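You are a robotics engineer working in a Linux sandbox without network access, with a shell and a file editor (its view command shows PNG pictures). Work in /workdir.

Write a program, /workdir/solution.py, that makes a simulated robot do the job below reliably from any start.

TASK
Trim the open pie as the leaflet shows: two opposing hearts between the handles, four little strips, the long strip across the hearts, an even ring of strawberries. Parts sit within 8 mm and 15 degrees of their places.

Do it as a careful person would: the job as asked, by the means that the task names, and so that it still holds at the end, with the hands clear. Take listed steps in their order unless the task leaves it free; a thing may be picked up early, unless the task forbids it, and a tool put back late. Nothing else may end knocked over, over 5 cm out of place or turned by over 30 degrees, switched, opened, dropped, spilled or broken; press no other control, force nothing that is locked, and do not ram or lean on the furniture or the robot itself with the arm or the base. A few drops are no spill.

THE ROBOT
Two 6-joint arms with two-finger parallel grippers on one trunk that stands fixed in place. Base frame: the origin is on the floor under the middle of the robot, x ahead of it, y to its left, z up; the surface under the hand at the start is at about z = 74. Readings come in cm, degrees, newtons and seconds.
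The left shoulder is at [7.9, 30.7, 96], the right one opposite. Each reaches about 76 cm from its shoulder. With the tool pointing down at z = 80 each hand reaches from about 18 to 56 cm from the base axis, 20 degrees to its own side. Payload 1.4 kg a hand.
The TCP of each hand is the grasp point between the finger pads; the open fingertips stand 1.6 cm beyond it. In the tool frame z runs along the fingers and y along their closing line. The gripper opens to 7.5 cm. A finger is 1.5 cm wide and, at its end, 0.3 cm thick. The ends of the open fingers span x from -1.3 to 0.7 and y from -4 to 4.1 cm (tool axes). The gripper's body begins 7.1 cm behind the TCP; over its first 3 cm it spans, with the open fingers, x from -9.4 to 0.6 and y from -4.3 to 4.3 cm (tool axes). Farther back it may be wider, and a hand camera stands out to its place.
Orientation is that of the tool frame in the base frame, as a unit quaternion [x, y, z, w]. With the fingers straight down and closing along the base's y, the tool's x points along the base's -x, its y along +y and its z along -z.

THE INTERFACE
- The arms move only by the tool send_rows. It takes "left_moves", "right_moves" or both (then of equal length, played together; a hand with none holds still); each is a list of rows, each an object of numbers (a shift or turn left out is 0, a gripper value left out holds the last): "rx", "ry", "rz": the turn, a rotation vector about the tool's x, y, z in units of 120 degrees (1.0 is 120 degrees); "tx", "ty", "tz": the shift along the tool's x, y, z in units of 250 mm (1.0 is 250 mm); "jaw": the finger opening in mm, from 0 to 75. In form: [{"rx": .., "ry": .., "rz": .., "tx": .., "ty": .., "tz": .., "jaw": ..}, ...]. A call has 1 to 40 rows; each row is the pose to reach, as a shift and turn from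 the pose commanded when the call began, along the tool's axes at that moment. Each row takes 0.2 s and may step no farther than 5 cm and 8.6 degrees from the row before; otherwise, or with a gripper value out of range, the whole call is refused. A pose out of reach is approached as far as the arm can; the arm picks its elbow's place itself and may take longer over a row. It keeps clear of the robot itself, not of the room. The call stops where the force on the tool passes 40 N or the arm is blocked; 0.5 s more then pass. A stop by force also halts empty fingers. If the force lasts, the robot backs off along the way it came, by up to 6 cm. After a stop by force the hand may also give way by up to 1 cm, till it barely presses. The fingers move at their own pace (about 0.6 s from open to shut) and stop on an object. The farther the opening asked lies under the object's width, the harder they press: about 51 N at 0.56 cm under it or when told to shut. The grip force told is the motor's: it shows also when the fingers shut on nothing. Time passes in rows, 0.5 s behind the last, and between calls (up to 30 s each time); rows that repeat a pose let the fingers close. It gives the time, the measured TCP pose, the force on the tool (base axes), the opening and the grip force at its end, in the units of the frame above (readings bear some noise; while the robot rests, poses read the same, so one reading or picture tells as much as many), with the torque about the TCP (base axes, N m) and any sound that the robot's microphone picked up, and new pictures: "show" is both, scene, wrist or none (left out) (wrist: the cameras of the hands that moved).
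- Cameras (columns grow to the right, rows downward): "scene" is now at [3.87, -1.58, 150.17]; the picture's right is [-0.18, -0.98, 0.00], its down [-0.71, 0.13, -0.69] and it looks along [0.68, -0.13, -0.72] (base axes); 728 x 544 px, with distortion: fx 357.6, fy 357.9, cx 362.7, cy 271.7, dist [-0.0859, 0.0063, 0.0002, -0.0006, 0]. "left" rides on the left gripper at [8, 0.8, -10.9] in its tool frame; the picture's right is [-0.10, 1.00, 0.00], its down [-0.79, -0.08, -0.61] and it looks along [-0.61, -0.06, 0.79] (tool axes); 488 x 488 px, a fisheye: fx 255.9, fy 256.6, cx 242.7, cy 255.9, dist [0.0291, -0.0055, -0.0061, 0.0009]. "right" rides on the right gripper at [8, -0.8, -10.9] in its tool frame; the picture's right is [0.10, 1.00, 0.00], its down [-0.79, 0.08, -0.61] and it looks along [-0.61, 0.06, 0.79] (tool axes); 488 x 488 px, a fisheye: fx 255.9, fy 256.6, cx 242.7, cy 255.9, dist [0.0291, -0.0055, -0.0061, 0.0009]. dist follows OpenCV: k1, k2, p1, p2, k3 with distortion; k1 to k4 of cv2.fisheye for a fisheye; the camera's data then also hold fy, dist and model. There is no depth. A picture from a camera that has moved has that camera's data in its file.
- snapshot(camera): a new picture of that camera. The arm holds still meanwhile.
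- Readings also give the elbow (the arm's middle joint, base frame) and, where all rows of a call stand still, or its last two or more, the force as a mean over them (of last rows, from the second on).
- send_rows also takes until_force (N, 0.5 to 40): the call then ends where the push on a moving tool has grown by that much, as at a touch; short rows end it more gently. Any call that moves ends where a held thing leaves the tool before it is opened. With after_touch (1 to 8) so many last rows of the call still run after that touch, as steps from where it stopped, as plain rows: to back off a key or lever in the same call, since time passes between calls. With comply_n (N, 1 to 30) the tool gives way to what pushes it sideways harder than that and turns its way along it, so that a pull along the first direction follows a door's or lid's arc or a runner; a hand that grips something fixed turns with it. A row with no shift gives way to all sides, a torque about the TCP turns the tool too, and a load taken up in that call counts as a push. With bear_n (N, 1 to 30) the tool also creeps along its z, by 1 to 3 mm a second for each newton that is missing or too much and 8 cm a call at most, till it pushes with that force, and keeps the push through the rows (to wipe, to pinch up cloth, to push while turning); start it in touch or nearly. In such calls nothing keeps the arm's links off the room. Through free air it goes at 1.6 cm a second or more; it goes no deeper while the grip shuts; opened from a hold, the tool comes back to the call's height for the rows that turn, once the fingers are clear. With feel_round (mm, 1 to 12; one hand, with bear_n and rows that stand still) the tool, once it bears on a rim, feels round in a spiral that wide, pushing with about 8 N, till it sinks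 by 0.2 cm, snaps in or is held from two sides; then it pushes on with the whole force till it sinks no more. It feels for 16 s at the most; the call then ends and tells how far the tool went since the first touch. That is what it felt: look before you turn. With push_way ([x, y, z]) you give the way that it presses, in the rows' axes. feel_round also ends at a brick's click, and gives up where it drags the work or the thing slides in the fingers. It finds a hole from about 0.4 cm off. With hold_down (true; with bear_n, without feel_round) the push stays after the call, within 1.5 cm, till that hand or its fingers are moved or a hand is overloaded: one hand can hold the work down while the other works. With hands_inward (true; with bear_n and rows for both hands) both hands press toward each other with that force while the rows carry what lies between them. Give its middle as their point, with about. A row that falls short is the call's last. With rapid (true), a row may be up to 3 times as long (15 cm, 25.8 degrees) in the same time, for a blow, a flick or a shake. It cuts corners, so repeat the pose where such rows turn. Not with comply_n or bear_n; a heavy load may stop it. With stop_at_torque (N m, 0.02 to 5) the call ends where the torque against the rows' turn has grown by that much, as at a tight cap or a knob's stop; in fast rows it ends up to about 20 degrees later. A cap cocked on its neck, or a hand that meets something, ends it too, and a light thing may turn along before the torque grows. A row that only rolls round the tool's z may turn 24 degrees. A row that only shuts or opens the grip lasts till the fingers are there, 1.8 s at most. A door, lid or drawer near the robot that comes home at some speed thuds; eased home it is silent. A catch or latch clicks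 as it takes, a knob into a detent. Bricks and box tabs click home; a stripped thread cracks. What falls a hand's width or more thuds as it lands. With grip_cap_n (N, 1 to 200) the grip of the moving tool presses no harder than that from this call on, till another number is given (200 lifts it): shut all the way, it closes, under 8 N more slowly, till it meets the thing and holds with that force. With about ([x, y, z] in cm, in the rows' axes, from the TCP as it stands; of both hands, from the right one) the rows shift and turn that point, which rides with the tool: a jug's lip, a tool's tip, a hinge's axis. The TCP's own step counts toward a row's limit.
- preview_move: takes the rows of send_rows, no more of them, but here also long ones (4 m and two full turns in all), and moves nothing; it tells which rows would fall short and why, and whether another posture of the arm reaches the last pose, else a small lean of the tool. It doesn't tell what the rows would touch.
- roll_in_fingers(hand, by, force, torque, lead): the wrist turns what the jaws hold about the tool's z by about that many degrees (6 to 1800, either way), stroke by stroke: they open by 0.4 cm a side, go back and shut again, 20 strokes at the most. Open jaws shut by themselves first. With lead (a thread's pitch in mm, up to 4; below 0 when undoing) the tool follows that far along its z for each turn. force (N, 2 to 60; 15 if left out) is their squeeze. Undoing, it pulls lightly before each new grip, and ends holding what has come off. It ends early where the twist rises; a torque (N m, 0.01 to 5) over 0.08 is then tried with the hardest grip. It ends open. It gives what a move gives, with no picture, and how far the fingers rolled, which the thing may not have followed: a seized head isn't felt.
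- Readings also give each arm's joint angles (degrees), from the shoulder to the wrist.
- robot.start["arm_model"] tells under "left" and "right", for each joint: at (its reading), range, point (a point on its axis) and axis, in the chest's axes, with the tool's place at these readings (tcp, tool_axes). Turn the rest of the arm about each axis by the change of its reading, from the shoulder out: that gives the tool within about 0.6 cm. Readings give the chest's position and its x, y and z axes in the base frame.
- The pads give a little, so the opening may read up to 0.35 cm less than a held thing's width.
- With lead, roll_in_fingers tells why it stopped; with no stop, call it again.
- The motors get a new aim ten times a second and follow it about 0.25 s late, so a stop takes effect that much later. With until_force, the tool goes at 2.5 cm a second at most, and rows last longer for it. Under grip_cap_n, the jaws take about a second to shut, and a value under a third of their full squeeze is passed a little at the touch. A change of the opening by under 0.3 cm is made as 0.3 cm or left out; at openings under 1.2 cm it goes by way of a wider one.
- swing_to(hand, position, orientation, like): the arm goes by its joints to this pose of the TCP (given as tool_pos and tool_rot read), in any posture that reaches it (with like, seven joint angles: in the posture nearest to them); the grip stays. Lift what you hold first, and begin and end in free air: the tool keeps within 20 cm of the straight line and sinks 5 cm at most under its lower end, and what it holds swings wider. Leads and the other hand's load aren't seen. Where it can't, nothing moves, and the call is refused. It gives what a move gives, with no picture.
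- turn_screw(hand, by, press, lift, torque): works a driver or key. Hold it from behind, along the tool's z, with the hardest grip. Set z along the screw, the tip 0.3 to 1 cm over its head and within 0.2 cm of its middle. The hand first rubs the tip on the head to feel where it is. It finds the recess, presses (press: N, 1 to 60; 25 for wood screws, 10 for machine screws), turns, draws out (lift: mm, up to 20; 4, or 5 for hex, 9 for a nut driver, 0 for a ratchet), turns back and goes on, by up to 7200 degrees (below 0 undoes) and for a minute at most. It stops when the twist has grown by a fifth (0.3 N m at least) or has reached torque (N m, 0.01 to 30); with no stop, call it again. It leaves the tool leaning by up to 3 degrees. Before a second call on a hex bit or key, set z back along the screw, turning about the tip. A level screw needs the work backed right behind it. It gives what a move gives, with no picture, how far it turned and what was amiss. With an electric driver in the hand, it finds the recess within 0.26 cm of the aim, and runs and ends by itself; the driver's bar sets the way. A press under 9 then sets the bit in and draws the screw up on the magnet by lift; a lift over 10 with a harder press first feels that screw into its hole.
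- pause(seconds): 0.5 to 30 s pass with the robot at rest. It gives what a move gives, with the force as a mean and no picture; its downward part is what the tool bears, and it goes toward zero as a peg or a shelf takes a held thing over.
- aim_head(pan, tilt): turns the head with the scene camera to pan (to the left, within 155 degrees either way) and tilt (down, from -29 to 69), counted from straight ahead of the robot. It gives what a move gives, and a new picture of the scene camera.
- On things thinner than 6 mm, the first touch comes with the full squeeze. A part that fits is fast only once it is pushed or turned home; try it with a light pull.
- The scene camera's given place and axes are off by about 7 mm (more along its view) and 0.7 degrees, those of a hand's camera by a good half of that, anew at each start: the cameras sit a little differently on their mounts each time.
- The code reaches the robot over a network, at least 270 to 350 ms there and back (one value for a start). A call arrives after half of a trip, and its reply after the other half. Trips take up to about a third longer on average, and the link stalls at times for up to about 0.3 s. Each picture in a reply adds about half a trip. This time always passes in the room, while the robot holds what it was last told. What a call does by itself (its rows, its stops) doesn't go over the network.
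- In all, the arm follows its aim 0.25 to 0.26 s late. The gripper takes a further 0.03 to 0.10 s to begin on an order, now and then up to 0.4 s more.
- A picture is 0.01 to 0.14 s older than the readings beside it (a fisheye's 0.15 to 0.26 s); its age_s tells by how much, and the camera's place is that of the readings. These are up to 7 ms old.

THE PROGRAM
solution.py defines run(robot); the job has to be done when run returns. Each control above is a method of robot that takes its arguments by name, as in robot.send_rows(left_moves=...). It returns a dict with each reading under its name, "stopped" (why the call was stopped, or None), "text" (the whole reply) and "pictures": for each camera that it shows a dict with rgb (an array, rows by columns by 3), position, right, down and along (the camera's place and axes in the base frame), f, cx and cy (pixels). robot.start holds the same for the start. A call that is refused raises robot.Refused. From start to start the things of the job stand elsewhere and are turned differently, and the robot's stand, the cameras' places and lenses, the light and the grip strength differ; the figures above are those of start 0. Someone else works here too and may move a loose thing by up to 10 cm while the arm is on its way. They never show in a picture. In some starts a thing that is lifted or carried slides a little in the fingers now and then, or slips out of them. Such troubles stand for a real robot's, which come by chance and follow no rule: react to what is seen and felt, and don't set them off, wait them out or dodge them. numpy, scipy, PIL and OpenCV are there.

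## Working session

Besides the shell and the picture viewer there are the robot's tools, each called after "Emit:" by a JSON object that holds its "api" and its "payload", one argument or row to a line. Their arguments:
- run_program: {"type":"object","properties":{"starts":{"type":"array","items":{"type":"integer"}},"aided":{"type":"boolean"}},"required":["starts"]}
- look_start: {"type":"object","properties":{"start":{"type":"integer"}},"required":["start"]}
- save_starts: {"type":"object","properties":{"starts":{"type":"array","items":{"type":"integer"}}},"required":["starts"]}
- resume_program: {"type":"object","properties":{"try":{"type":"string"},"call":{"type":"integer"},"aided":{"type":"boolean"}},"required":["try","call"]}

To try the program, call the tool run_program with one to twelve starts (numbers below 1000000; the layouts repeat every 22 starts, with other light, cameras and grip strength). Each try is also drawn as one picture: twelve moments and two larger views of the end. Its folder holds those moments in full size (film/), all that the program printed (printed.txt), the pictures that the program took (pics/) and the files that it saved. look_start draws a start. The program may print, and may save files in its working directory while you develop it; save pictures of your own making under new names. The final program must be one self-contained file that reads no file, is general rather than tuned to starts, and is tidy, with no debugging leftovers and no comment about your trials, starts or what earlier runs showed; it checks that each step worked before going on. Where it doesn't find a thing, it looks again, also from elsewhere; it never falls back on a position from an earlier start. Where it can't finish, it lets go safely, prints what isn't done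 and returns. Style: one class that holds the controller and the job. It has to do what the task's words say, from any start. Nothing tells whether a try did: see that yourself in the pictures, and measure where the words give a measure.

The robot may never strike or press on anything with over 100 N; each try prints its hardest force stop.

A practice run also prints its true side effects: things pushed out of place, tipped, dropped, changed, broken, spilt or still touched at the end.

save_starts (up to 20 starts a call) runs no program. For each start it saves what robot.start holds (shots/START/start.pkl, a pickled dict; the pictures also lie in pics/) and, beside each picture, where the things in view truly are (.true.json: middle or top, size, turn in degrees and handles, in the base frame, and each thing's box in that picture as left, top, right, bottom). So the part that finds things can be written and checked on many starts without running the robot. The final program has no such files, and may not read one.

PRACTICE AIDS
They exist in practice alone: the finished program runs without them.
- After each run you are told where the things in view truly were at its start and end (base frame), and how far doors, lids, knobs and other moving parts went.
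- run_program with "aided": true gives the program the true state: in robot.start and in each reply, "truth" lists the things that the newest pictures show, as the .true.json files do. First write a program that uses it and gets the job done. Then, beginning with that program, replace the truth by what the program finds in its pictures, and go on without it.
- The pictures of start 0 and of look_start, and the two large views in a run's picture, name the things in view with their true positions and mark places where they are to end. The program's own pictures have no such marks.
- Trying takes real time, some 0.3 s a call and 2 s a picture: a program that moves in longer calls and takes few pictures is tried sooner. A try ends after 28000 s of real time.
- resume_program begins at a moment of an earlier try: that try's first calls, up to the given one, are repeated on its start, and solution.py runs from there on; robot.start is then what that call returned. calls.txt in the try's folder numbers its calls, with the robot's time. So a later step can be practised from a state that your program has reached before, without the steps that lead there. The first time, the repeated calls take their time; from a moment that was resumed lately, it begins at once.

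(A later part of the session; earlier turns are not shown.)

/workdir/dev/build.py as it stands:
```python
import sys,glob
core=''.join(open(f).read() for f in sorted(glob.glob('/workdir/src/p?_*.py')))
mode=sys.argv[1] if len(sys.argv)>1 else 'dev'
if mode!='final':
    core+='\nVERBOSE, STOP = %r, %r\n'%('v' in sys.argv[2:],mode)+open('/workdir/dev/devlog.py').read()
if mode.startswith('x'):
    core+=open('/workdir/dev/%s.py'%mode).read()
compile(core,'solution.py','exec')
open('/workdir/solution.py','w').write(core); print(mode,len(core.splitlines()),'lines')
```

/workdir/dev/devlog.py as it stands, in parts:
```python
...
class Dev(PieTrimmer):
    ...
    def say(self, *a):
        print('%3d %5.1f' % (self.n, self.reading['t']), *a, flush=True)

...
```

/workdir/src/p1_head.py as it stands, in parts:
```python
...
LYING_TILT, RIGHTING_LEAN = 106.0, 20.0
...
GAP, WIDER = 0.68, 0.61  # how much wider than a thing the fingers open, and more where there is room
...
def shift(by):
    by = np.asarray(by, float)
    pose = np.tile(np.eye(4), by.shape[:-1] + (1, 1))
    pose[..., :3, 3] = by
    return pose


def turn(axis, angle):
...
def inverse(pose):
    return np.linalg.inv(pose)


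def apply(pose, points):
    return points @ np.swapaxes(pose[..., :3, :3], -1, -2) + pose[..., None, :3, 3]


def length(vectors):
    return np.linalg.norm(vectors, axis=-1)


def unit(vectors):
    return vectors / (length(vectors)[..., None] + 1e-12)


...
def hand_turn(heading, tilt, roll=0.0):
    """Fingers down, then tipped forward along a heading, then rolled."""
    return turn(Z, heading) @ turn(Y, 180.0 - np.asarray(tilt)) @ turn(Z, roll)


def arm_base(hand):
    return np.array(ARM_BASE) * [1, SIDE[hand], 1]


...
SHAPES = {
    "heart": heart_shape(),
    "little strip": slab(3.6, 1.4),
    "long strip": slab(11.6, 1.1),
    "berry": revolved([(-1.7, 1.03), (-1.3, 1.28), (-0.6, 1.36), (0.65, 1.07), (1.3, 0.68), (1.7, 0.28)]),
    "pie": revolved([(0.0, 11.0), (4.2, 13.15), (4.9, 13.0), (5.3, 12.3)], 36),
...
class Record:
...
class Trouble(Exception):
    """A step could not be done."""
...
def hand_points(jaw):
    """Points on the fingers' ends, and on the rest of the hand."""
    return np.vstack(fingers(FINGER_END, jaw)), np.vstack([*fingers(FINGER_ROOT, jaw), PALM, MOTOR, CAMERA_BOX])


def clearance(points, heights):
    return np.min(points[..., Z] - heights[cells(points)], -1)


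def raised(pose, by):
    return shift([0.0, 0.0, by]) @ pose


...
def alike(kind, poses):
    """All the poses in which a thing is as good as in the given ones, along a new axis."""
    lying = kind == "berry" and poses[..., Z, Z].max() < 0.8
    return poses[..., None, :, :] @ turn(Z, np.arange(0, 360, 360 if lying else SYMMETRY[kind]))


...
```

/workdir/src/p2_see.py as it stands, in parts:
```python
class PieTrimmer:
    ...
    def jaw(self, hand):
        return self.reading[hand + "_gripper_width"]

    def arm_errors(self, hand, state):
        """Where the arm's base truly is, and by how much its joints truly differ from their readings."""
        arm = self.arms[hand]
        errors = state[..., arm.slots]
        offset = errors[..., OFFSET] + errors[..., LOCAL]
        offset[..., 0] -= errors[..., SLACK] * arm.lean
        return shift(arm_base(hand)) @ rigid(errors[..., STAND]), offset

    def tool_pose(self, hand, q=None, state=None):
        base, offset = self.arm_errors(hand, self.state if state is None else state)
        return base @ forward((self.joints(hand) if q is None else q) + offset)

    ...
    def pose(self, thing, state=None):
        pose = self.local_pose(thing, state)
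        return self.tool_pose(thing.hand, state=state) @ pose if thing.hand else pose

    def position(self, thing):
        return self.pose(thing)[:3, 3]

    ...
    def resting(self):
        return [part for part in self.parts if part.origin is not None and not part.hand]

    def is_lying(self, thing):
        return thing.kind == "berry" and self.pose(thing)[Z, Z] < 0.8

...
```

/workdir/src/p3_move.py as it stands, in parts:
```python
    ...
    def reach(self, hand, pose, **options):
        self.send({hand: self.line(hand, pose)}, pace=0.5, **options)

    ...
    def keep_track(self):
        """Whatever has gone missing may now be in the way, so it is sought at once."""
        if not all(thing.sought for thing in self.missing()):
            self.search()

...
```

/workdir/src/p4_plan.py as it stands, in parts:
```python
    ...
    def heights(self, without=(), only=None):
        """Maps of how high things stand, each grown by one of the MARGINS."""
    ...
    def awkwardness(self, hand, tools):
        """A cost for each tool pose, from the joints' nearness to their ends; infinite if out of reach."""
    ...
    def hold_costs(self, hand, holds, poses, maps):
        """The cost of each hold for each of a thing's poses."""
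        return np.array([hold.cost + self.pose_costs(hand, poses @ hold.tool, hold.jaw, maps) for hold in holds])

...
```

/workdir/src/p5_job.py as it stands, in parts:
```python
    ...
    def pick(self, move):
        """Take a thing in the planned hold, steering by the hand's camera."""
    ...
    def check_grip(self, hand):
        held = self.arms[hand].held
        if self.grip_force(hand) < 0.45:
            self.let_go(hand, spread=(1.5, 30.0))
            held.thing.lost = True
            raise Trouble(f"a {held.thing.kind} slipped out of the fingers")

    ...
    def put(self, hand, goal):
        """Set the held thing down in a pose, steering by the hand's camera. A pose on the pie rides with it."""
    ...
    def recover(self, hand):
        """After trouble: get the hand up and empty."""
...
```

```bash
cd /workdir/dev; cat > xhold.py <<'E'


def far_hold(tilt,roll,e,lying=False,heading=0):
    level=turn(Y,LYING_TILT*lying); shape,belly=apply(level,SHAPES["berry"]),apply(level,np.array([[0.0,0.0,-0.3]]))[0]
    tool=shift(belly)@hand_turn(heading,tilt,roll)
    across=apply(inverse(tool),shape)[:,Y]
    width,middle=np.ptp(across),(across.min()+across.max())/2
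    tool=tool@shift([-0.15,middle+0.35*tool[Z,Y],-1.25])
    too_low=shape[:,Z].min()+0.03-apply(tool,hand_points(width+GAP+0.3)[0])[:,Z].min()
    lift=max(too_low,0.0)/max(-tool[Z,X],0.3)
    tool=tool@shift([-lift,0,0]); h=unit(np.cross(tool[:3,Y],[0,0,1.])); h*=np.sign(h@tool[:3,Z])
    return Record(tool=inverse(level)@shift(e*h)@tool,width=width,jaw=width+GAP+0.3,cost=0,lift=lift)


class Dev(Dev):
    def pinch_berry(self, hand, hold):
        if hold.sink:
            self.reach(hand, raised(self.tool_pose(hand), -hold.sink))
        self.zs = [apply(self.tool_pose(hand), hand_points(self.jaw(hand))[0])[:, 2].min()]
        ok = super().pinch_berry(hand, hold)
        self.zs.append(apply(self.tool_pose(hand), hand_points(self.jaw(hand))[0])[:, 2].min())
        return ok

    def fetch_pie(self):
        r = lambda p: length((self.position(p) - self.arm_errors('right', self.state)[0][:3, 3])[:2])
        rng = np.random.default_rng(int(abs(self.state).sum() * 1e6))
        combos = [(roll, tilt, e, sink) for roll, tilt in ((35, 59), (45, 63), (55, 68)) for e in (-0.2, 0.3) for sink in (0.0, 0.6, 1.2)]
        rng.shuffle(combos)
        done = 0
        for roll, tilt, e, sink in combos:
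            self.keep_track()
            B = sorted([p for p in self.resting() if p.kind == 'berry' and not p.lost and not self.is_lying(p)], key=lambda p: -r(p))
            for b in B:
                holds = [far_hold(tilt, s * roll, e) for s in (1, -1)]
                starts = alike('berry', self.pose(b))
                maps = self.heights([b])
                k = self.hold_costs('right', holds, starts, maps)
                for i, h in enumerate(holds):
                    k[i][np.array([self.awkwardness('right', shift(0.4 * unit(self.position(b) - arm_base('right'))) @ starts @ h.tool)])[0] > 99] = np.inf
                    k[i][clearance(apply(starts @ h.tool, hand_points(h.jaw)[1]), maps[2]) < 0.35] = np.inf
                if np.isfinite(k.min()):
                    break
            else:
                continue
            i, j = np.unravel_index(np.argmin(k), k.shape)
            holds[i].sink, before, r0, self.grips, self.zs = sink, self.position(b), r(b), [], []
            out = 'ok'
            try:
                self.pick(Record(thing=b, hand='right', hold=holds[i], start=starts[j], goal=starts[j], cost=k.min()))
                self.check_grip('right')
                grips = list(self.grips)
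                self.put('right', starts[j])
            except (Trouble, self.robot.Refused) as trouble:
                out, grips = str(trouble)[:30], list(self.grips)
                self.recover('right')
            self.say('TRIAL', roll, e, sink, 'r %.1f' % r0, 'z %.1f' % before[2], np.round(self.zs, 2), *grips, '|', out, '|', 'lying' * int(self.is_lying(b)), 'LOST' * b.lost, 'dr %.1f' % (r(b) - r0))
            done += 1
            if done == 9:
                break
        raise Trouble('stop')
E
cd ..; python dev/build.py xhold v
```

```text
xhold 1746 lines
```

Emit:
{"api": "run_program", "payload": {
  "starts": [0,1,2,3,4,6,7,9,10,11,13,14],
  "aided": true
}}

```text
start 0: the program ran to its end; ended at 308 s after 113 calls; force stops 0; side effects: none; picture: runs/026_start0/film.png
truly, at the start (base frame, cm): thick pastry heart middle [54.6, 26.0, 75.2], turned 99.0 degrees; thick pastry heart middle [51.4, 17.1, 75.2], turned -90.0 degrees; little pastry strip middle [44.4, 29.2, 75.2], turned -12.0 degrees; little pastry strip middle [43.7, 24.5, 75.2], turned -4.0 degrees; little pastry strip middle [42.0, 20.9, 75.2], turned -34.0 degrees; little pastry strip middle [42.4, 15.2, 75.2], turned -4.0 degrees; long pastry strip middle [45.2, 9.7, 75.2], turned -6.0 degrees; hulled strawberry middle [68.6, -54.0, 75.7], turned 51.0 degrees; hulled strawberry middle [37.2, -33.3, 75.7], turned -60.0 degrees; hulled strawberry middle [72.6, -48.3, 75.7], turned 127.0 degrees; hulled strawberry middle [49.0, -51.1, 76.5], turned 86.0 degrees; hulled strawberry middle [28.8, -32.9, 75.7], turned -19.0 degrees; hulled strawberry middle [48.7, -64.0, 75.7], turned 172.0 degrees; hulled strawberry middle [54.9, -43.3, 76.5], turned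 178.0 degrees; hulled strawberry middle [71.7, -61.1, 75.7], turned 73.0 degrees; hulled strawberry middle [35.6, -21.1, 75.7], turned -87.0 degrees
truly, at the end (base frame, cm): thick pastry heart middle [54.6, 26.0, 75.2], turned 99.0 degrees; thick pastry heart middle [51.4, 17.1, 75.2], turned -90.0 degrees; little pastry strip middle [44.4, 29.2, 75.2], turned -12.0 degrees; little pastry strip middle [43.7, 24.5, 75.2], turned -4.0 degrees; little pastry strip middle [42.0, 20.9, 75.2], turned -34.0 degrees; little pastry strip middle [42.4, 15.2, 75.2], turned -4.0 degrees; long pastry strip middle [45.2, 9.7, 75.2], turned -6.0 degrees; hulled strawberry middle [68.6, -54.0, 75.7], turned 51.0 degrees; hulled strawberry middle [37.2, -33.3, 75.7], turned -60.0 degrees; hulled strawberry middle [73.1, -50.8, 75.7], turned 140.0 degrees; hulled strawberry middle [49.0, -51.1, 76.5], turned 86.0 degrees; hulled strawberry middle [28.8, -32.9, 75.7], turned -19.0 degrees; hulled strawberry middle [48.0, -63.1, 75.7], turned 160.0 degrees; hulled strawberry middle [54.9, -43.3, 76.5], turned 178.0 degrees; hulled strawberry middle [71.7, -61.1, 75.7], turned 73.0 degrees; hulled strawberry middle [35.6, -21.1, 75.7], turned -87.0 degrees
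Trouble: stop
Not done: heart, heart, little strip, little strip, little strip, little strip, long strip, berry, berry, berr
real 268 s, cpu 16 s

start 1: the program ran to its end; ended at 317 s after 111 calls; force stops 0; side effects: none; picture: runs/026_start1/film.png
truly, at the start (base frame, cm): thick pastry heart middle [54.3, 27.8, 75.2], turned -75.0 degrees; thick pastry heart middle [55.4, 21.5, 75.2], turned -158.0 degrees; little pastry strip middle [45.0, 24.9, 75.2], turned -137.0 degrees; little pastry strip middle [47.2, 22.3, 75.2], turned 27.0 degrees; little pastry strip middle [49.1, 18.0, 75.2], turned 19.0 degrees; little pastry strip middle [49.8, 13.9, 75.2], turned -122.0 degrees; long pastry strip middle [56.3, 10.5, 75.2], turned 25.0 degrees; hulled strawberry middle [48.8, -30.0, 75.2], turned 46.0 degrees; hulled strawberry middle [68.8, -54.7, 75.7], turned 19.0 degrees; hulled strawberry middle [36.8, -33.7, 75.7], turned -103.0 degrees; hulled strawberry middle [73.7, -33.9, 75.7], turned -175.0 degrees; hulled strawberry middle [42.0, -33.0, 75.7], turned -153.0 degrees; hulled strawberry middle [37.5, -26.4, 75.7], turned -39.0 degrees; hulled strawberry middle [51.6, -44.1, 76.5], turned 76.0 degrees; hulled strawberry middle [38.9, -47.5, 75.7], turned 132.0 degrees; hulled strawberry middle [69.2, -35.5, 75.2], turned -89.0 degrees
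truly, at the end (base frame, cm): thick pastry heart middle [54.3, 27.8, 75.2], turned -75.0 degrees; thick pastry heart middle [55.4, 21.5, 75.2], turned -158.0 degrees; little pastry strip middle [45.0, 24.9, 75.2], turned -137.0 degrees; little pastry strip middle [47.2, 22.3, 75.2], turned 27.0 degrees; little pastry strip middle [49.1, 18.0, 75.2], turned 19.0 degrees; little pastry strip middle [49.8, 13.9, 75.2], turned -122.0 degrees; long pastry strip middle [56.3, 10.5, 75.2], turned 25.0 degrees; hulled strawberry middle [48.8, -30.0, 75.2], turned 46.0 degrees; hulled strawberry middle [68.3, -55.1, 75.7], turned 16.0 degrees; hulled strawberry middle [36.8, -33.7, 75.7], turned -103.0 degrees; hulled strawberry middle [73.7, -33.9, 75.7], turned -175.0 degrees; hulled strawberry middle [42.0, -33.0, 75.7], turned -153.0 degrees; hulled strawberry middle [37.5, -26.4, 75.7], turned -39.0 degrees; hulled strawberry middle [50.3, -41.9, 76.5], turned 69.0 degrees; hulled strawberry middle [38.9, -47.5, 75.7], turned 132.0 degrees; hulled strawberry middle [69.2, -35.5, 75.2], turned -89.0 degrees
Trouble: stop
Not done: heart, heart, little strip, little strip, little strip, little strip, long strip, berry, berry, berr
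real 279 s, cpu 19 s

start 2: the program ran to its end; ended at 279 s after 91 calls; force stops 0; side effects: none; picture: runs/026_start2/film.png
truly, at the start (base frame, cm): thick pastry heart middle [54.9, 43.0, 75.2], turned -112.0 degrees; thick pastry heart middle [51.2, 35.6, 75.2], turned -98.0 degrees; little pastry strip middle [46.0, 48.5, 75.2], turned -20.0 degrees; little pastry strip middle [44.7, 44.0, 75.2], turned -12.0 degrees; little pastry strip middle [43.4, 39.4, 75.2], turned -20.0 degrees; little pastry strip middle [42.0, 34.9, 75.2], turned -12.0 degrees; long pastry strip middle [44.1, 29.1, 75.2], turned -14.0 degrees; hulled strawberry middle [70.2, -23.6, 75.7], turned 51.0 degrees; hulled strawberry middle [58.3, -16.9, 76.5], turned -105.0 degrees; hulled strawberry middle [44.3, -8.1, 75.7], turned 87.0 degrees; hulled strawberry middle [39.7, -28.5, 75.7], turned 177.0 degrees; hulled strawberry middle [72.0, -18.4, 75.7], turned -178.0 degrees; hulled strawberry middle [57.5, -47.7, 75.7], turned 7.0 degrees; hulled strawberry middle [43.3, -38.9, 75.7], turned -131.0 degrees; hulled strawberry middle [33.4, -22.1, 75.7], turned 68.0 degrees; hulled strawberry middle [50.3, -17.1, 76.5], turned 162.0 degrees
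truly, at the end (base frame, cm): thick pastry heart middle [54.9, 43.0, 75.2], turned -112.0 degrees; thick pastry heart middle [51.2, 35.6, 75.2], turned -98.0 degrees; little pastry strip middle [46.0, 48.5, 75.2], turned -20.0 degrees; little pastry strip middle [44.7, 44.0, 75.2], turned -12.0 degrees; little pastry strip middle [43.4, 39.4, 75.2], turned -20.0 degrees; little pastry strip middle [42.0, 34.9, 75.2], turned -12.0 degrees; long pastry strip middle [44.1, 29.1, 75.2], turned -14.0 degrees; hulled strawberry middle [69.8, -22.7, 75.7], turned 58.0 degrees; hulled strawberry middle [56.8, -15.8, 76.5], turned -105.0 degrees; hulled strawberry middle [44.3, -8.1, 75.7], turned 87.0 degrees; hulled strawberry middle [39.7, -28.5, 75.7], turned 177.0 degrees; hulled strawberry middle [72.0, -18.4, 75.7], turned -178.0 degrees; hulled strawberry middle [50.9, -41.5, 75.7], turned 10.0 degrees; hulled strawberry middle [43.3, -38.9, 75.7], turned -131.0 degrees; hulled strawberry middle [33.4, -22.1, 75.7], turned 68.0 degrees; hulled strawberry middle [50.6, -17.0, 76.5], turned 162.0 degrees
Trouble: stop
Not done: heart, heart, little strip, little strip, little strip, little strip, long strip, berry, berry, berr
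real 245 s, cpu 17 s

start 3: the program ran to its end; ended at 366 s after 126 calls; force stops 0; side effects: none; picture: runs/026_start3/film.png
truly, at the start (base frame, cm): thick pastry heart middle [57.8, 35.4, 75.2], turned -117.0 degrees; thick pastry heart middle [55.0, 27.5, 75.2], turned -101.0 degrees; little pastry strip middle [50.5, 40.6, 75.2], turned -23.0 degrees; little pastry strip middle [48.9, 36.2, 75.2], turned -15.0 degrees; little pastry strip middle [47.4, 31.7, 75.2], turned -23.0 degrees; little pastry strip middle [45.8, 27.3, 75.2], turned -15.0 degrees; long pastry strip middle [45.5, 20.7, 75.2], turned 133.0 degrees; hulled strawberry middle [52.1, -44.5, 76.5], turned -139.0 degrees; hulled strawberry middle [71.8, -39.6, 75.7], turned 129.0 degrees; hulled strawberry middle [64.5, -40.4, 76.5], turned -166.0 degrees; hulled strawberry middle [72.3, -29.7, 75.7], turned -141.0 degrees; hulled strawberry middle [28.1, -29.7, 75.7], turned -14.0 degrees; hulled strawberry middle [49.7, -51.3, 75.7], turned -38.0 degrees; hulled strawberry middle [38.8, -46.8, 75.7], turned -65.0 degrees; hulled strawberry middle [61.2, -33.6, 76.5], turned -80.0 degrees; hulled strawberry middle [35.5, -38.4, 75.7], turned -142.0 degrees
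truly, at the end (base frame, cm): thick pastry heart middle [57.8, 35.4, 75.2], turned -117.0 degrees; thick pastry heart middle [55.0, 27.5, 75.2], turned -101.0 degrees; little pastry strip middle [50.5, 40.6, 75.2], turned -23.0 degrees; little pastry strip middle [48.9, 36.2, 75.2], turned -15.0 degrees; little pastry strip middle [47.4, 31.7, 75.2], turned -23.0 degrees; little pastry strip middle [45.8, 27.3, 75.2], turned -15.0 degrees; long pastry strip middle [45.5, 20.7, 75.2], turned 133.0 degrees; hulled strawberry middle [52.3, -44.7, 76.5], turned -139.0 degrees; hulled strawberry middle [75.2, -43.2, 75.7], turned 131.0 degrees; hulled strawberry middle [58.7, -42.2, 76.5], turned 113.0 degrees; hulled strawberry middle [72.3, -29.7, 75.7], turned -141.0 degrees; hulled strawberry middle [28.1, -29.7, 75.7], turned -14.0 degrees; hulled strawberry middle [49.7, -51.3, 75.7], turned -38.0 degrees; hulled strawberry middle [38.8, -46.8, 75.7], turned -65.0 degrees; hulled strawberry middle [60.4, -32.9, 76.5], turned -78.0 degrees; hulled strawberry middle [35.5, -38.4, 75.7], turned -142.0 degrees
Trouble: stopped in row 4 (right hand): the held thing left the tool; the commanded pose is now the measured o
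Trouble: stop
Not done: heart, heart, little strip, little strip, little strip, little strip, long strip, berry, berry, berr
real 327 s, cpu 20 s

start 4: the program ran to its end; ended at 300 s after 106 calls; force stops 0; side effects: none; picture: runs/026_start4/film.png
truly, at the start (base frame, cm): thick pastry heart middle [63.2, 25.5, 75.2], turned -111.0 degrees; thick pastry heart middle [62.4, 15.6, 75.2], turned 71.0 degrees; little pastry strip middle [55.3, 29.9, 75.2], turned -17.0 degrees; little pastry strip middle [54.3, 25.3, 75.2], turned -9.0 degrees; little pastry strip middle [53.2, 20.7, 75.2], turned -17.0 degrees; little pastry strip middle [52.2, 16.1, 75.2], turned -9.0 degrees; long pastry strip middle [54.6, 10.5, 75.2], turned -11.0 degrees; hulled strawberry middle [51.2, -57.4, 76.5], turned 70.0 degrees; hulled strawberry middle [71.4, -38.2, 75.7], turned -154.0 degrees; hulled strawberry middle [43.8, -51.9, 75.2], turned -111.0 degrees; hulled strawberry middle [38.5, -65.3, 75.7], turned -141.0 degrees; hulled strawberry middle [58.8, -49.2, 76.5], turned -29.0 degrees; hulled strawberry middle [76.6, -40.5, 75.7], turned 167.0 degrees; hulled strawberry middle [43.9, -19.8, 75.7], turned 120.0 degrees; hulled strawberry middle [64.0, -64.2, 75.7], turned -142.0 degrees; hulled strawberry middle [36.9, -46.4, 75.7], turned 12.0 degrees
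truly, at the end (base frame, cm): thick pastry heart middle [63.2, 25.5, 75.2], turned -111.0 degrees; thick pastry heart middle [62.4, 15.6, 75.2], turned 71.0 degrees; little pastry strip middle [55.3, 29.9, 75.2], turned -17.0 degrees; little pastry strip middle [54.3, 25.3, 75.2], turned -9.0 degrees; little pastry strip middle [53.2, 20.7, 75.2], turned -17.0 degrees; little pastry strip middle [52.2, 16.1, 75.2], turned -9.0 degrees; long pastry strip middle [54.6, 10.5, 75.2], turned -11.0 degrees; hulled strawberry middle [51.2, -57.4, 76.5], turned 70.0 degrees; hulled strawberry middle [71.4, -38.2, 75.7], turned -154.0 degrees; hulled strawberry middle [43.8, -51.9, 75.2], turned -111.0 degrees; hulled strawberry middle [38.5, -65.3, 75.7], turned -141.0 degrees; hulled strawberry middle [59.2, -48.9, 76.5], turned -27.0 degrees; hulled strawberry middle [76.6, -40.5, 75.7], turned 167.0 degrees; hulled strawberry middle [43.9, -19.8, 75.7], turned 120.0 degrees; hulled strawberry middle [59.0, -59.7, 75.7], turned -166.0 degrees; hulled strawberry middle [36.9, -46.4, 75.7], turned 12.0 degrees
Trouble: stop
Not done: heart, heart, little strip, little strip, little strip, little strip, long strip, berry, berry, berr
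real 257 s, cpu 17 s

start 6: the program ran to its end; ended at 325 s after 111 calls; force stops 0; side effects: none; picture: runs/026_start6/film.png
truly, at the start (base frame, cm): thick pastry heart middle [57.4, 37.6, 75.2], turned -157.0 degrees; thick pastry heart middle [58.3, 28.4, 75.2], turned -87.0 degrees; little pastry strip middle [50.6, 39.9, 75.2], turned -9.0 degrees; little pastry strip middle [50.2, 35.2, 75.2], turned -1.0 degrees; little pastry strip middle [48.2, 32.1, 75.2], turned 0.0 degrees; little pastry strip middle [49.4, 25.9, 75.2], turned -1.0 degrees; long pastry strip middle [52.6, 20.6, 75.2], turned -3.0 degrees; hulled strawberry middle [53.9, -52.8, 75.7], turned 118.0 degrees; hulled strawberry middle [30.2, -37.5, 75.7], turned 61.0 degrees; hulled strawberry middle [32.5, -18.3, 75.7], turned -9.0 degrees; hulled strawberry middle [52.4, -42.4, 76.5], turned 147.0 degrees; hulled strawberry middle [76.8, -32.5, 75.7], turned -138.0 degrees; hulled strawberry middle [77.5, -26.8, 75.7], turned -138.0 degrees; hulled strawberry middle [65.1, -27.6, 76.5], turned -54.0 degrees; hulled strawberry middle [39.9, -19.5, 75.7], turned -160.0 degrees; hulled strawberry middle [71.1, -36.5, 75.7], turned 151.0 degrees
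truly, at the end (base frame, cm): thick pastry heart middle [57.4, 37.6, 75.2], turned -157.0 degrees; thick pastry heart middle [58.3, 28.4, 75.2], turned -87.0 degrees; little pastry strip middle [50.6, 39.9, 75.2], turned -9.0 degrees; little pastry strip middle [50.2, 35.2, 75.2], turned -1.0 degrees; little pastry strip middle [48.2, 32.1, 75.2], turned 0.0 degrees; little pastry strip middle [49.4, 25.9, 75.2], turned -1.0 degrees; long pastry strip middle [52.6, 20.6, 75.2], turned -3.0 degrees; hulled strawberry middle [52.3, -53.4, 75.7], turned 105.0 degrees; hulled strawberry middle [30.2, -37.5, 75.7], turned 61.0 degrees; hulled strawberry middle [32.5, -18.3, 75.7], turned -9.0 degrees; hulled strawberry middle [52.4, -42.4, 76.5], turned 147.0 degrees; hulled strawberry middle [76.8, -32.5, 75.7], turned -138.0 degrees; hulled strawberry middle [78.4, -27.3, 75.7], turned -140.0 degrees; hulled strawberry middle [65.4, -21.1, 75.2], turned 9.0 degrees; hulled strawberry middle [39.9, -19.5, 75.7], turned -160.0 degrees; hulled strawberry middle [71.1, -36.5, 75.7], turned 151.0 degrees
Trouble: stop
Not done: heart, heart, little strip, little strip, little strip, little strip, long strip, berry, berry, berr
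real 270 s, cpu 17 s

start 7: the program ran to its end; ended at 322 s after 105 calls; force stops 1, the hardest at 40 N; side effects: tart berry3 broken; picture: runs/026_start7/film.png
truly, at the start (base frame, cm): thick pastry heart middle [57.1, 29.7, 75.2], turned -47.0 degrees; thick pastry heart middle [54.3, 22.6, 75.2], turned -88.0 degrees; little pastry strip middle [46.9, 34.4, 75.2], turned -10.0 degrees; little pastry strip middle [46.4, 29.7, 75.2], turned -2.0 degrees; little pastry strip middle [44.6, 25.4, 75.2], turned 141.0 degrees; little pastry strip middle [45.3, 20.4, 75.2], turned -2.0 degrees; long pastry strip middle [48.4, 15.0, 75.2], turned -4.0 degrees; hulled strawberry middle [67.3, -51.7, 75.7], turned 14.0 degrees; hulled strawberry middle [77.7, -37.9, 75.7], turned -135.0 degrees; hulled strawberry middle [32.0, -52.6, 75.7], turned 6.0 degrees; hulled strawberry middle [74.4, -29.2, 75.7], turned 15.0 degrees; hulled strawberry middle [41.2, -51.6, 75.7], turned -8.0 degrees; hulled strawberry middle [57.6, -61.3, 75.7], turned -56.0 degrees; hulled strawberry middle [58.5, -30.0, 76.5], turned 92.0 degrees; hulled strawberry middle [49.4, -49.9, 76.5], turned 47.0 degrees; hulled strawberry middle [54.1, -35.7, 76.5], turned -156.0 degrees
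truly, at the end (base frame, cm): thick pastry heart middle [57.1, 29.7, 75.2], turned -47.0 degrees; thick pastry heart middle [54.3, 22.6, 75.2], turned -88.0 degrees; little pastry strip middle [46.9, 34.4, 75.2], turned -10.0 degrees; little pastry strip middle [46.4, 29.7, 75.2], turned -2.0 degrees; little pastry strip middle [44.6, 25.4, 75.2], turned 141.0 degrees; little pastry strip middle [45.3, 20.4, 75.2], turned -2.0 degrees; long pastry strip middle [48.4, 15.0, 75.2], turned -4.0 degrees; hulled strawberry middle [67.9, -51.7, 75.7], turned 5.0 degrees; hulled strawberry middle [80.2, -31.9, 75.7], turned -167.0 degrees; hulled strawberry middle [32.0, -52.6, 75.7], turned 6.0 degrees; hulled strawberry middle [77.8, -33.5, 75.7], turned 21.0 degrees; hulled strawberry middle [41.2, -51.6, 75.7], turned -8.0 degrees; hulled strawberry middle [57.6, -61.3, 75.7], turned -56.0 degrees; hulled strawberry middle [58.5, -30.0, 76.5], turned 92.0 degrees; hulled strawberry middle [49.4, -49.9, 76.5], turned 47.0 degrees; hulled strawberry middle [54.1, -35.7, 76.5], turned -156.0 degrees
Trouble: stop
Not done: heart, heart, little strip, little strip, little strip, little strip, long strip, berry, berry, berr
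real 270 s, cpu 19 s

start 9: the program ran to its end; ended at 314 s after 104 calls; force stops 0; side effects: none; picture: runs/026_start9/film.png
truly, at the start (base frame, cm): thick pastry heart middle [62.0, 24.7, 75.2], turned -44.0 degrees; thick pastry heart middle [60.8, 15.6, 75.2], turned -79.0 degrees; little pastry strip middle [51.5, 25.9, 75.2], turned -1.0 degrees; little pastry strip middle [51.8, 21.3, 75.2], turned 7.0 degrees; little pastry strip middle [52.1, 16.6, 75.2], turned -1.0 degrees; little pastry strip middle [52.4, 11.9, 75.2], turned 7.0 degrees; long pastry strip middle [56.3, 7.1, 75.2], turned 5.0 degrees; hulled strawberry middle [51.6, -46.4, 76.5], turned -52.0 degrees; hulled strawberry middle [40.9, -40.5, 75.7], turned -170.0 degrees; hulled strawberry middle [38.1, -20.7, 75.7], turned 27.0 degrees; hulled strawberry middle [71.2, -55.3, 75.7], turned 48.0 degrees; hulled strawberry middle [79.3, -40.0, 75.7], turned -17.0 degrees; hulled strawberry middle [40.9, -29.6, 75.7], turned -18.0 degrees; hulled strawberry middle [61.3, -56.4, 76.5], turned -58.0 degrees; hulled strawberry middle [37.6, -58.4, 75.7], turned -76.0 degrees; hulled strawberry middle [43.5, -51.6, 75.2], turned -84.0 degrees
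truly, at the end (base frame, cm): thick pastry heart middle [62.0, 24.7, 75.2], turned -44.0 degrees; thick pastry heart middle [60.8, 15.6, 75.2], turned -79.0 degrees; little pastry strip middle [51.5, 25.9, 75.2], turned -1.0 degrees; little pastry strip middle [51.8, 21.3, 75.2], turned 7.0 degrees; little pastry strip middle [52.1, 16.6, 75.2], turned -1.0 degrees; little pastry strip middle [52.4, 11.9, 75.2], turned 7.0 degrees; long pastry strip middle [56.3, 7.1, 75.2], turned 5.0 degrees; hulled strawberry middle [51.9, -46.6, 76.5], turned -52.0 degrees; hulled strawberry middle [40.9, -40.5, 75.7], turned -170.0 degrees; hulled strawberry middle [38.1, -20.7, 75.7], turned 27.0 degrees; hulled strawberry middle [71.5, -54.6, 75.7], turned 43.0 degrees; hulled strawberry middle [80.5, -39.5, 75.7], turned -48.0 degrees; hulled strawberry middle [40.9, -29.6, 75.7], turned -18.0 degrees; hulled strawberry middle [63.4, -51.7, 76.5], turned -46.0 degrees; hulled strawberry middle [37.6, -58.4, 75.7], turned -76.0 degrees; hulled strawberry middle [43.5, -51.6, 75.2], turned -84.0 degrees
Trouble: stop
Not done: heart, heart, little strip, little strip, little strip, little strip, long strip, berry, berry, berr
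real 266 s, cpu 17 s

start 10: the program ran to its end; ended at 331 s after 119 calls; force stops 0; side effects: none; picture: runs/026_start10/film.png
truly, at the start (base frame, cm): thick pastry heart middle [55.4, 30.2, 75.2], turned -78.0 degrees; thick pastry heart middle [58.4, 22.4, 75.2], turned -62.0 degrees; little pastry strip middle [44.6, 30.6, 75.2], turned -54.0 degrees; little pastry strip middle [46.2, 25.2, 75.2], turned -75.0 degrees; little pastry strip middle [49.7, 20.8, 75.2], turned 16.0 degrees; little pastry strip middle [51.4, 16.3, 75.2], turned 24.0 degrees; long pastry strip middle [56.5, 12.9, 75.2], turned 22.0 degrees; hulled strawberry middle [75.5, -51.5, 75.7], turned 89.0 degrees; hulled strawberry middle [59.7, -60.2, 75.7], turned -48.0 degrees; hulled strawberry middle [78.3, -35.3, 75.7], turned 171.0 degrees; hulled strawberry middle [44.2, -39.7, 75.7], turned 23.0 degrees; hulled strawberry middle [43.9, -47.0, 75.7], turned 147.0 degrees; hulled strawberry middle [49.8, -6.4, 75.7], turned 87.0 degrees; hulled strawberry middle [65.5, -32.2, 76.5], turned 72.0 degrees; hulled strawberry middle [39.3, -21.3, 75.7], turned 168.0 degrees; hulled strawberry middle [46.7, -14.3, 75.7], turned 18.0 degrees
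truly, at the end (base frame, cm): thick pastry heart middle [55.4, 30.2, 75.2], turned -78.0 degrees; thick pastry heart middle [58.4, 22.4, 75.2], turned -62.0 degrees; little pastry strip middle [44.6, 30.6, 75.2], turned -54.0 degrees; little pastry strip middle [46.2, 25.2, 75.2], turned -75.0 degrees; little pastry strip middle [49.7, 20.8, 75.2], turned 16.0 degrees; little pastry strip middle [51.4, 16.3, 75.2], turned 24.0 degrees; long pastry strip middle [56.5, 12.9, 75.2], turned 22.0 degrees; hulled strawberry middle [75.9, -53.6, 75.7], turned 95.0 degrees; hulled strawberry middle [47.6, -66.4, 75.2], turned -35.0 degrees; hulled strawberry middle [78.3, -35.3, 75.7], turned 171.0 degrees; hulled strawberry middle [44.2, -39.7, 75.7], turned 23.0 degrees; hulled strawberry middle [43.9, -47.0, 75.7], turned 147.0 degrees; hulled strawberry middle [49.8, -6.4, 75.7], turned 87.0 degrees; hulled strawberry middle [65.5, -32.2, 76.5], turned 72.0 degrees; hulled strawberry middle [39.3, -21.3, 75.7], turned 168.0 degrees; hulled strawberry middle [46.7, -14.3, 75.7], turned 18.0 degrees
Trouble: stop
Not done: heart, heart, little strip, little strip, little strip, little strip, long strip, berry, berry, berr
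real 269 s, cpu 16 s

start 11: the program ran to its end; ended at 321 s after 113 calls; force stops 0; side effects: none; picture: runs/026_start11/film.png
truly, at the start (base frame, cm): thick pastry heart middle [54.9, 36.0, 75.2], turned -93.0 degrees; thick pastry heart middle [55.7, 27.7, 75.2], turned -77.0 degrees; little pastry strip middle [46.1, 37.7, 75.2], turned 1.0 degrees; little pastry strip middle [46.5, 33.1, 75.2], turned 9.0 degrees; little pastry strip middle [46.9, 28.4, 75.2], turned 1.0 degrees; little pastry strip middle [47.3, 23.7, 75.2], turned 9.0 degrees; long pastry strip middle [51.4, 19.0, 75.2], turned 7.0 degrees; hulled strawberry middle [39.1, -42.9, 75.7], turned -18.0 degrees; hulled strawberry middle [77.0, -25.7, 75.7], turned -34.0 degrees; hulled strawberry middle [54.9, -35.2, 76.5], turned 167.0 degrees; hulled strawberry middle [69.7, -52.0, 75.2], turned 163.0 degrees; hulled strawberry middle [66.8, -32.5, 76.5], turned 36.0 degrees; hulled strawberry middle [55.5, -25.5, 76.5], turned -131.0 degrees; hulled strawberry middle [47.0, -40.6, 75.7], turned 65.0 degrees; hulled strawberry middle [78.6, -32.0, 75.7], turned 24.0 degrees; hulled strawberry middle [59.1, -53.1, 75.7], turned 180.0 degrees
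truly, at the end (base frame, cm): thick pastry heart middle [54.9, 36.0, 75.2], turned -93.0 degrees; thick pastry heart middle [55.7, 27.7, 75.2], turned -77.0 degrees; little pastry strip middle [46.1, 37.7, 75.2], turned 1.0 degrees; little pastry strip middle [46.5, 33.1, 75.2], turned 9.0 degrees; little pastry strip middle [46.9, 28.4, 75.2], turned 1.0 degrees; little pastry strip middle [47.3, 23.7, 75.2], turned 9.0 degrees; long pastry strip middle [51.4, 19.0, 75.2], turned 7.0 degrees; hulled strawberry middle [39.1, -42.9, 75.7], turned -18.0 degrees; hulled strawberry middle [77.0, -25.7, 75.7], turned -34.0 degrees; hulled strawberry middle [55.0, -35.2, 76.5], turned 167.0 degrees; hulled strawberry middle [69.7, -52.0, 75.2], turned 163.0 degrees; hulled strawberry middle [63.4, -32.4, 76.5], turned 72.0 degrees; hulled strawberry middle [55.6, -25.5, 76.5], turned -131.0 degrees; hulled strawberry middle [47.0, -40.6, 75.7], turned 65.0 degrees; hulled strawberry middle [78.6, -32.0, 75.7], turned 24.0 degrees; hulled strawberry middle [58.6, -52.5, 75.7], turned 178.0 degrees
Trouble: stop
Not done: heart, heart, little strip, little strip, little strip, little strip, long strip, berry, berry, berr
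real 284 s, cpu 18 s

start 13: the program ran to its end; ended at 318 s after 112 calls; force stops 0; side effects: none; picture: runs/026_start13/film.png
truly, at the start (base frame, cm): thick pastry heart middle [57.5, 39.9, 75.2], turned -94.0 degrees; thick pastry heart middle [58.1, 31.5, 75.2], turned -78.0 degrees; little pastry strip middle [48.7, 41.8, 75.2], turned 0.0 degrees; little pastry strip middle [49.0, 37.1, 75.2], turned 8.0 degrees; little pastry strip middle [49.3, 32.4, 75.2], turned 0.0 degrees; little pastry strip middle [49.7, 27.7, 75.2], turned 8.0 degrees; long pastry strip middle [53.6, 22.9, 75.2], turned 6.0 degrees; hulled strawberry middle [34.3, -21.3, 75.7], turned 87.0 degrees; hulled strawberry middle [65.0, -53.4, 75.7], turned 149.0 degrees; hulled strawberry middle [60.0, -41.8, 76.5], turned -128.0 degrees; hulled strawberry middle [40.7, -38.0, 75.7], turned -84.0 degrees; hulled strawberry middle [45.9, 4.7, 75.7], turned -76.0 degrees; hulled strawberry middle [47.3, -30.0, 75.7], turned 91.0 degrees; hulled strawberry middle [72.5, -25.8, 76.5], turned 141.0 degrees; hulled strawberry middle [67.6, -32.8, 76.5], turned 159.0 degrees; hulled strawberry middle [47.6, -3.3, 75.7], turned -52.0 degrees
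truly, at the end (base frame, cm): thick pastry heart middle [57.5, 39.9, 75.2], turned -94.0 degrees; thick pastry heart middle [58.1, 31.5, 75.2], turned -78.0 degrees; little pastry strip middle [48.7, 41.8, 75.2], turned 0.0 degrees; little pastry strip middle [49.0, 37.1, 75.2], turned 8.0 degrees; little pastry strip middle [49.3, 32.4, 75.2], turned 0.0 degrees; little pastry strip middle [49.7, 27.7, 75.2], turned 8.0 degrees; long pastry strip middle [53.6, 22.9, 75.2], turned 6.0 degrees; hulled strawberry middle [34.3, -21.3, 75.7], turned 87.0 degrees; hulled strawberry middle [64.4, -50.0, 75.7], turned 121.0 degrees; hulled strawberry middle [60.0, -41.7, 76.5], turned -128.0 degrees; hulled strawberry middle [40.7, -38.0, 75.7], turned -84.0 degrees; hulled strawberry middle [45.9, 4.7, 75.7], turned -76.0 degrees; hulled strawberry middle [47.3, -30.0, 75.7], turned 91.0 degrees; hulled strawberry middle [73.1, -28.1, 76.5], turned 141.0 degrees; hulled strawberry middle [67.7, -32.8, 76.5], turned 159.0 degrees; hulled strawberry middle [47.6, -3.3, 75.7], turned -52.0 degrees
Trouble: stop
Not done: heart, heart, little strip, little strip, little strip, little strip, long strip, berry, berry, berr
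real 266 s, cpu 15 s

start 14: the program ran to its end; ended at 344 s after 129 calls; force stops 0; side effects: none; picture: runs/026_start14/film.png
truly, at the start (base frame, cm): thick pastry heart middle [61.3, 34.9, 75.2], turned -97.0 degrees; thick pastry heart middle [61.5, 26.5, 75.2], turned -81.0 degrees; little pastry strip middle [52.6, 37.2, 75.2], turned -3.0 degrees; little pastry strip middle [52.7, 32.5, 75.2], turned 5.0 degrees; little pastry strip middle [51.7, 26.9, 75.2], turned -19.0 degrees; little pastry strip middle [52.9, 23.1, 75.2], turned 5.0 degrees; long pastry strip middle [56.6, 18.2, 75.2], turned 3.0 degrees; hulled strawberry middle [43.7, -39.0, 75.2], turned -156.0 degrees; hulled strawberry middle [43.0, 10.6, 75.7], turned -75.0 degrees; hulled strawberry middle [62.1, -46.2, 76.5], turned -81.0 degrees; hulled strawberry middle [74.2, -24.6, 75.7], turned 72.0 degrees; hulled strawberry middle [51.5, -44.7, 76.5], turned 15.0 degrees; hulled strawberry middle [34.2, -21.7, 75.7], turned 151.0 degrees; hulled strawberry middle [69.5, -44.3, 75.7], turned 72.0 degrees; hulled strawberry middle [42.0, -24.9, 75.7], turned 76.0 degrees; hulled strawberry middle [39.2, -45.5, 75.7], turned -37.0 degrees
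truly, at the end (base frame, cm): thick pastry heart middle [61.3, 34.9, 75.2], turned -97.0 degrees; thick pastry heart middle [61.5, 26.5, 75.2], turned -81.0 degrees; little pastry strip middle [52.6, 37.2, 75.2], turned -3.0 degrees; little pastry strip middle [52.7, 32.5, 75.2], turned 5.0 degrees; little pastry strip middle [51.7, 26.9, 75.2], turned -19.0 degrees; little pastry strip middle [52.9, 23.1, 75.2], turned 5.0 degrees; long pastry strip middle [56.6, 18.2, 75.2], turned 3.0 degrees; hulled strawberry middle [43.7, -39.0, 75.2], turned -156.0 degrees; hulled strawberry middle [43.0, 10.6, 75.7], turned -75.0 degrees; hulled strawberry middle [60.3, -47.1, 76.5], turned -56.0 degrees; hulled strawberry middle [77.2, -27.5, 75.7], turned 56.0 degrees; hulled strawberry middle [51.6, -44.5, 76.5], turned 15.0 degrees; hulled strawberry middle [34.2, -21.7, 75.7], turned 151.0 degrees; hulled strawberry middle [69.5, -44.3, 75.7], turned 72.0 degrees; hulled strawberry middle [42.0, -24.9, 75.7], turned 76.0 degrees; hulled strawberry middle [39.2, -45.5, 75.7], turned -37.0 degrees
Trouble: a berry slipped out of the fingers
Trouble: stop
Not done: heart, heart, little strip, little strip, little strip, little strip, long strip, berry, berry, berr
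real 302 s, cpu 18 s
```

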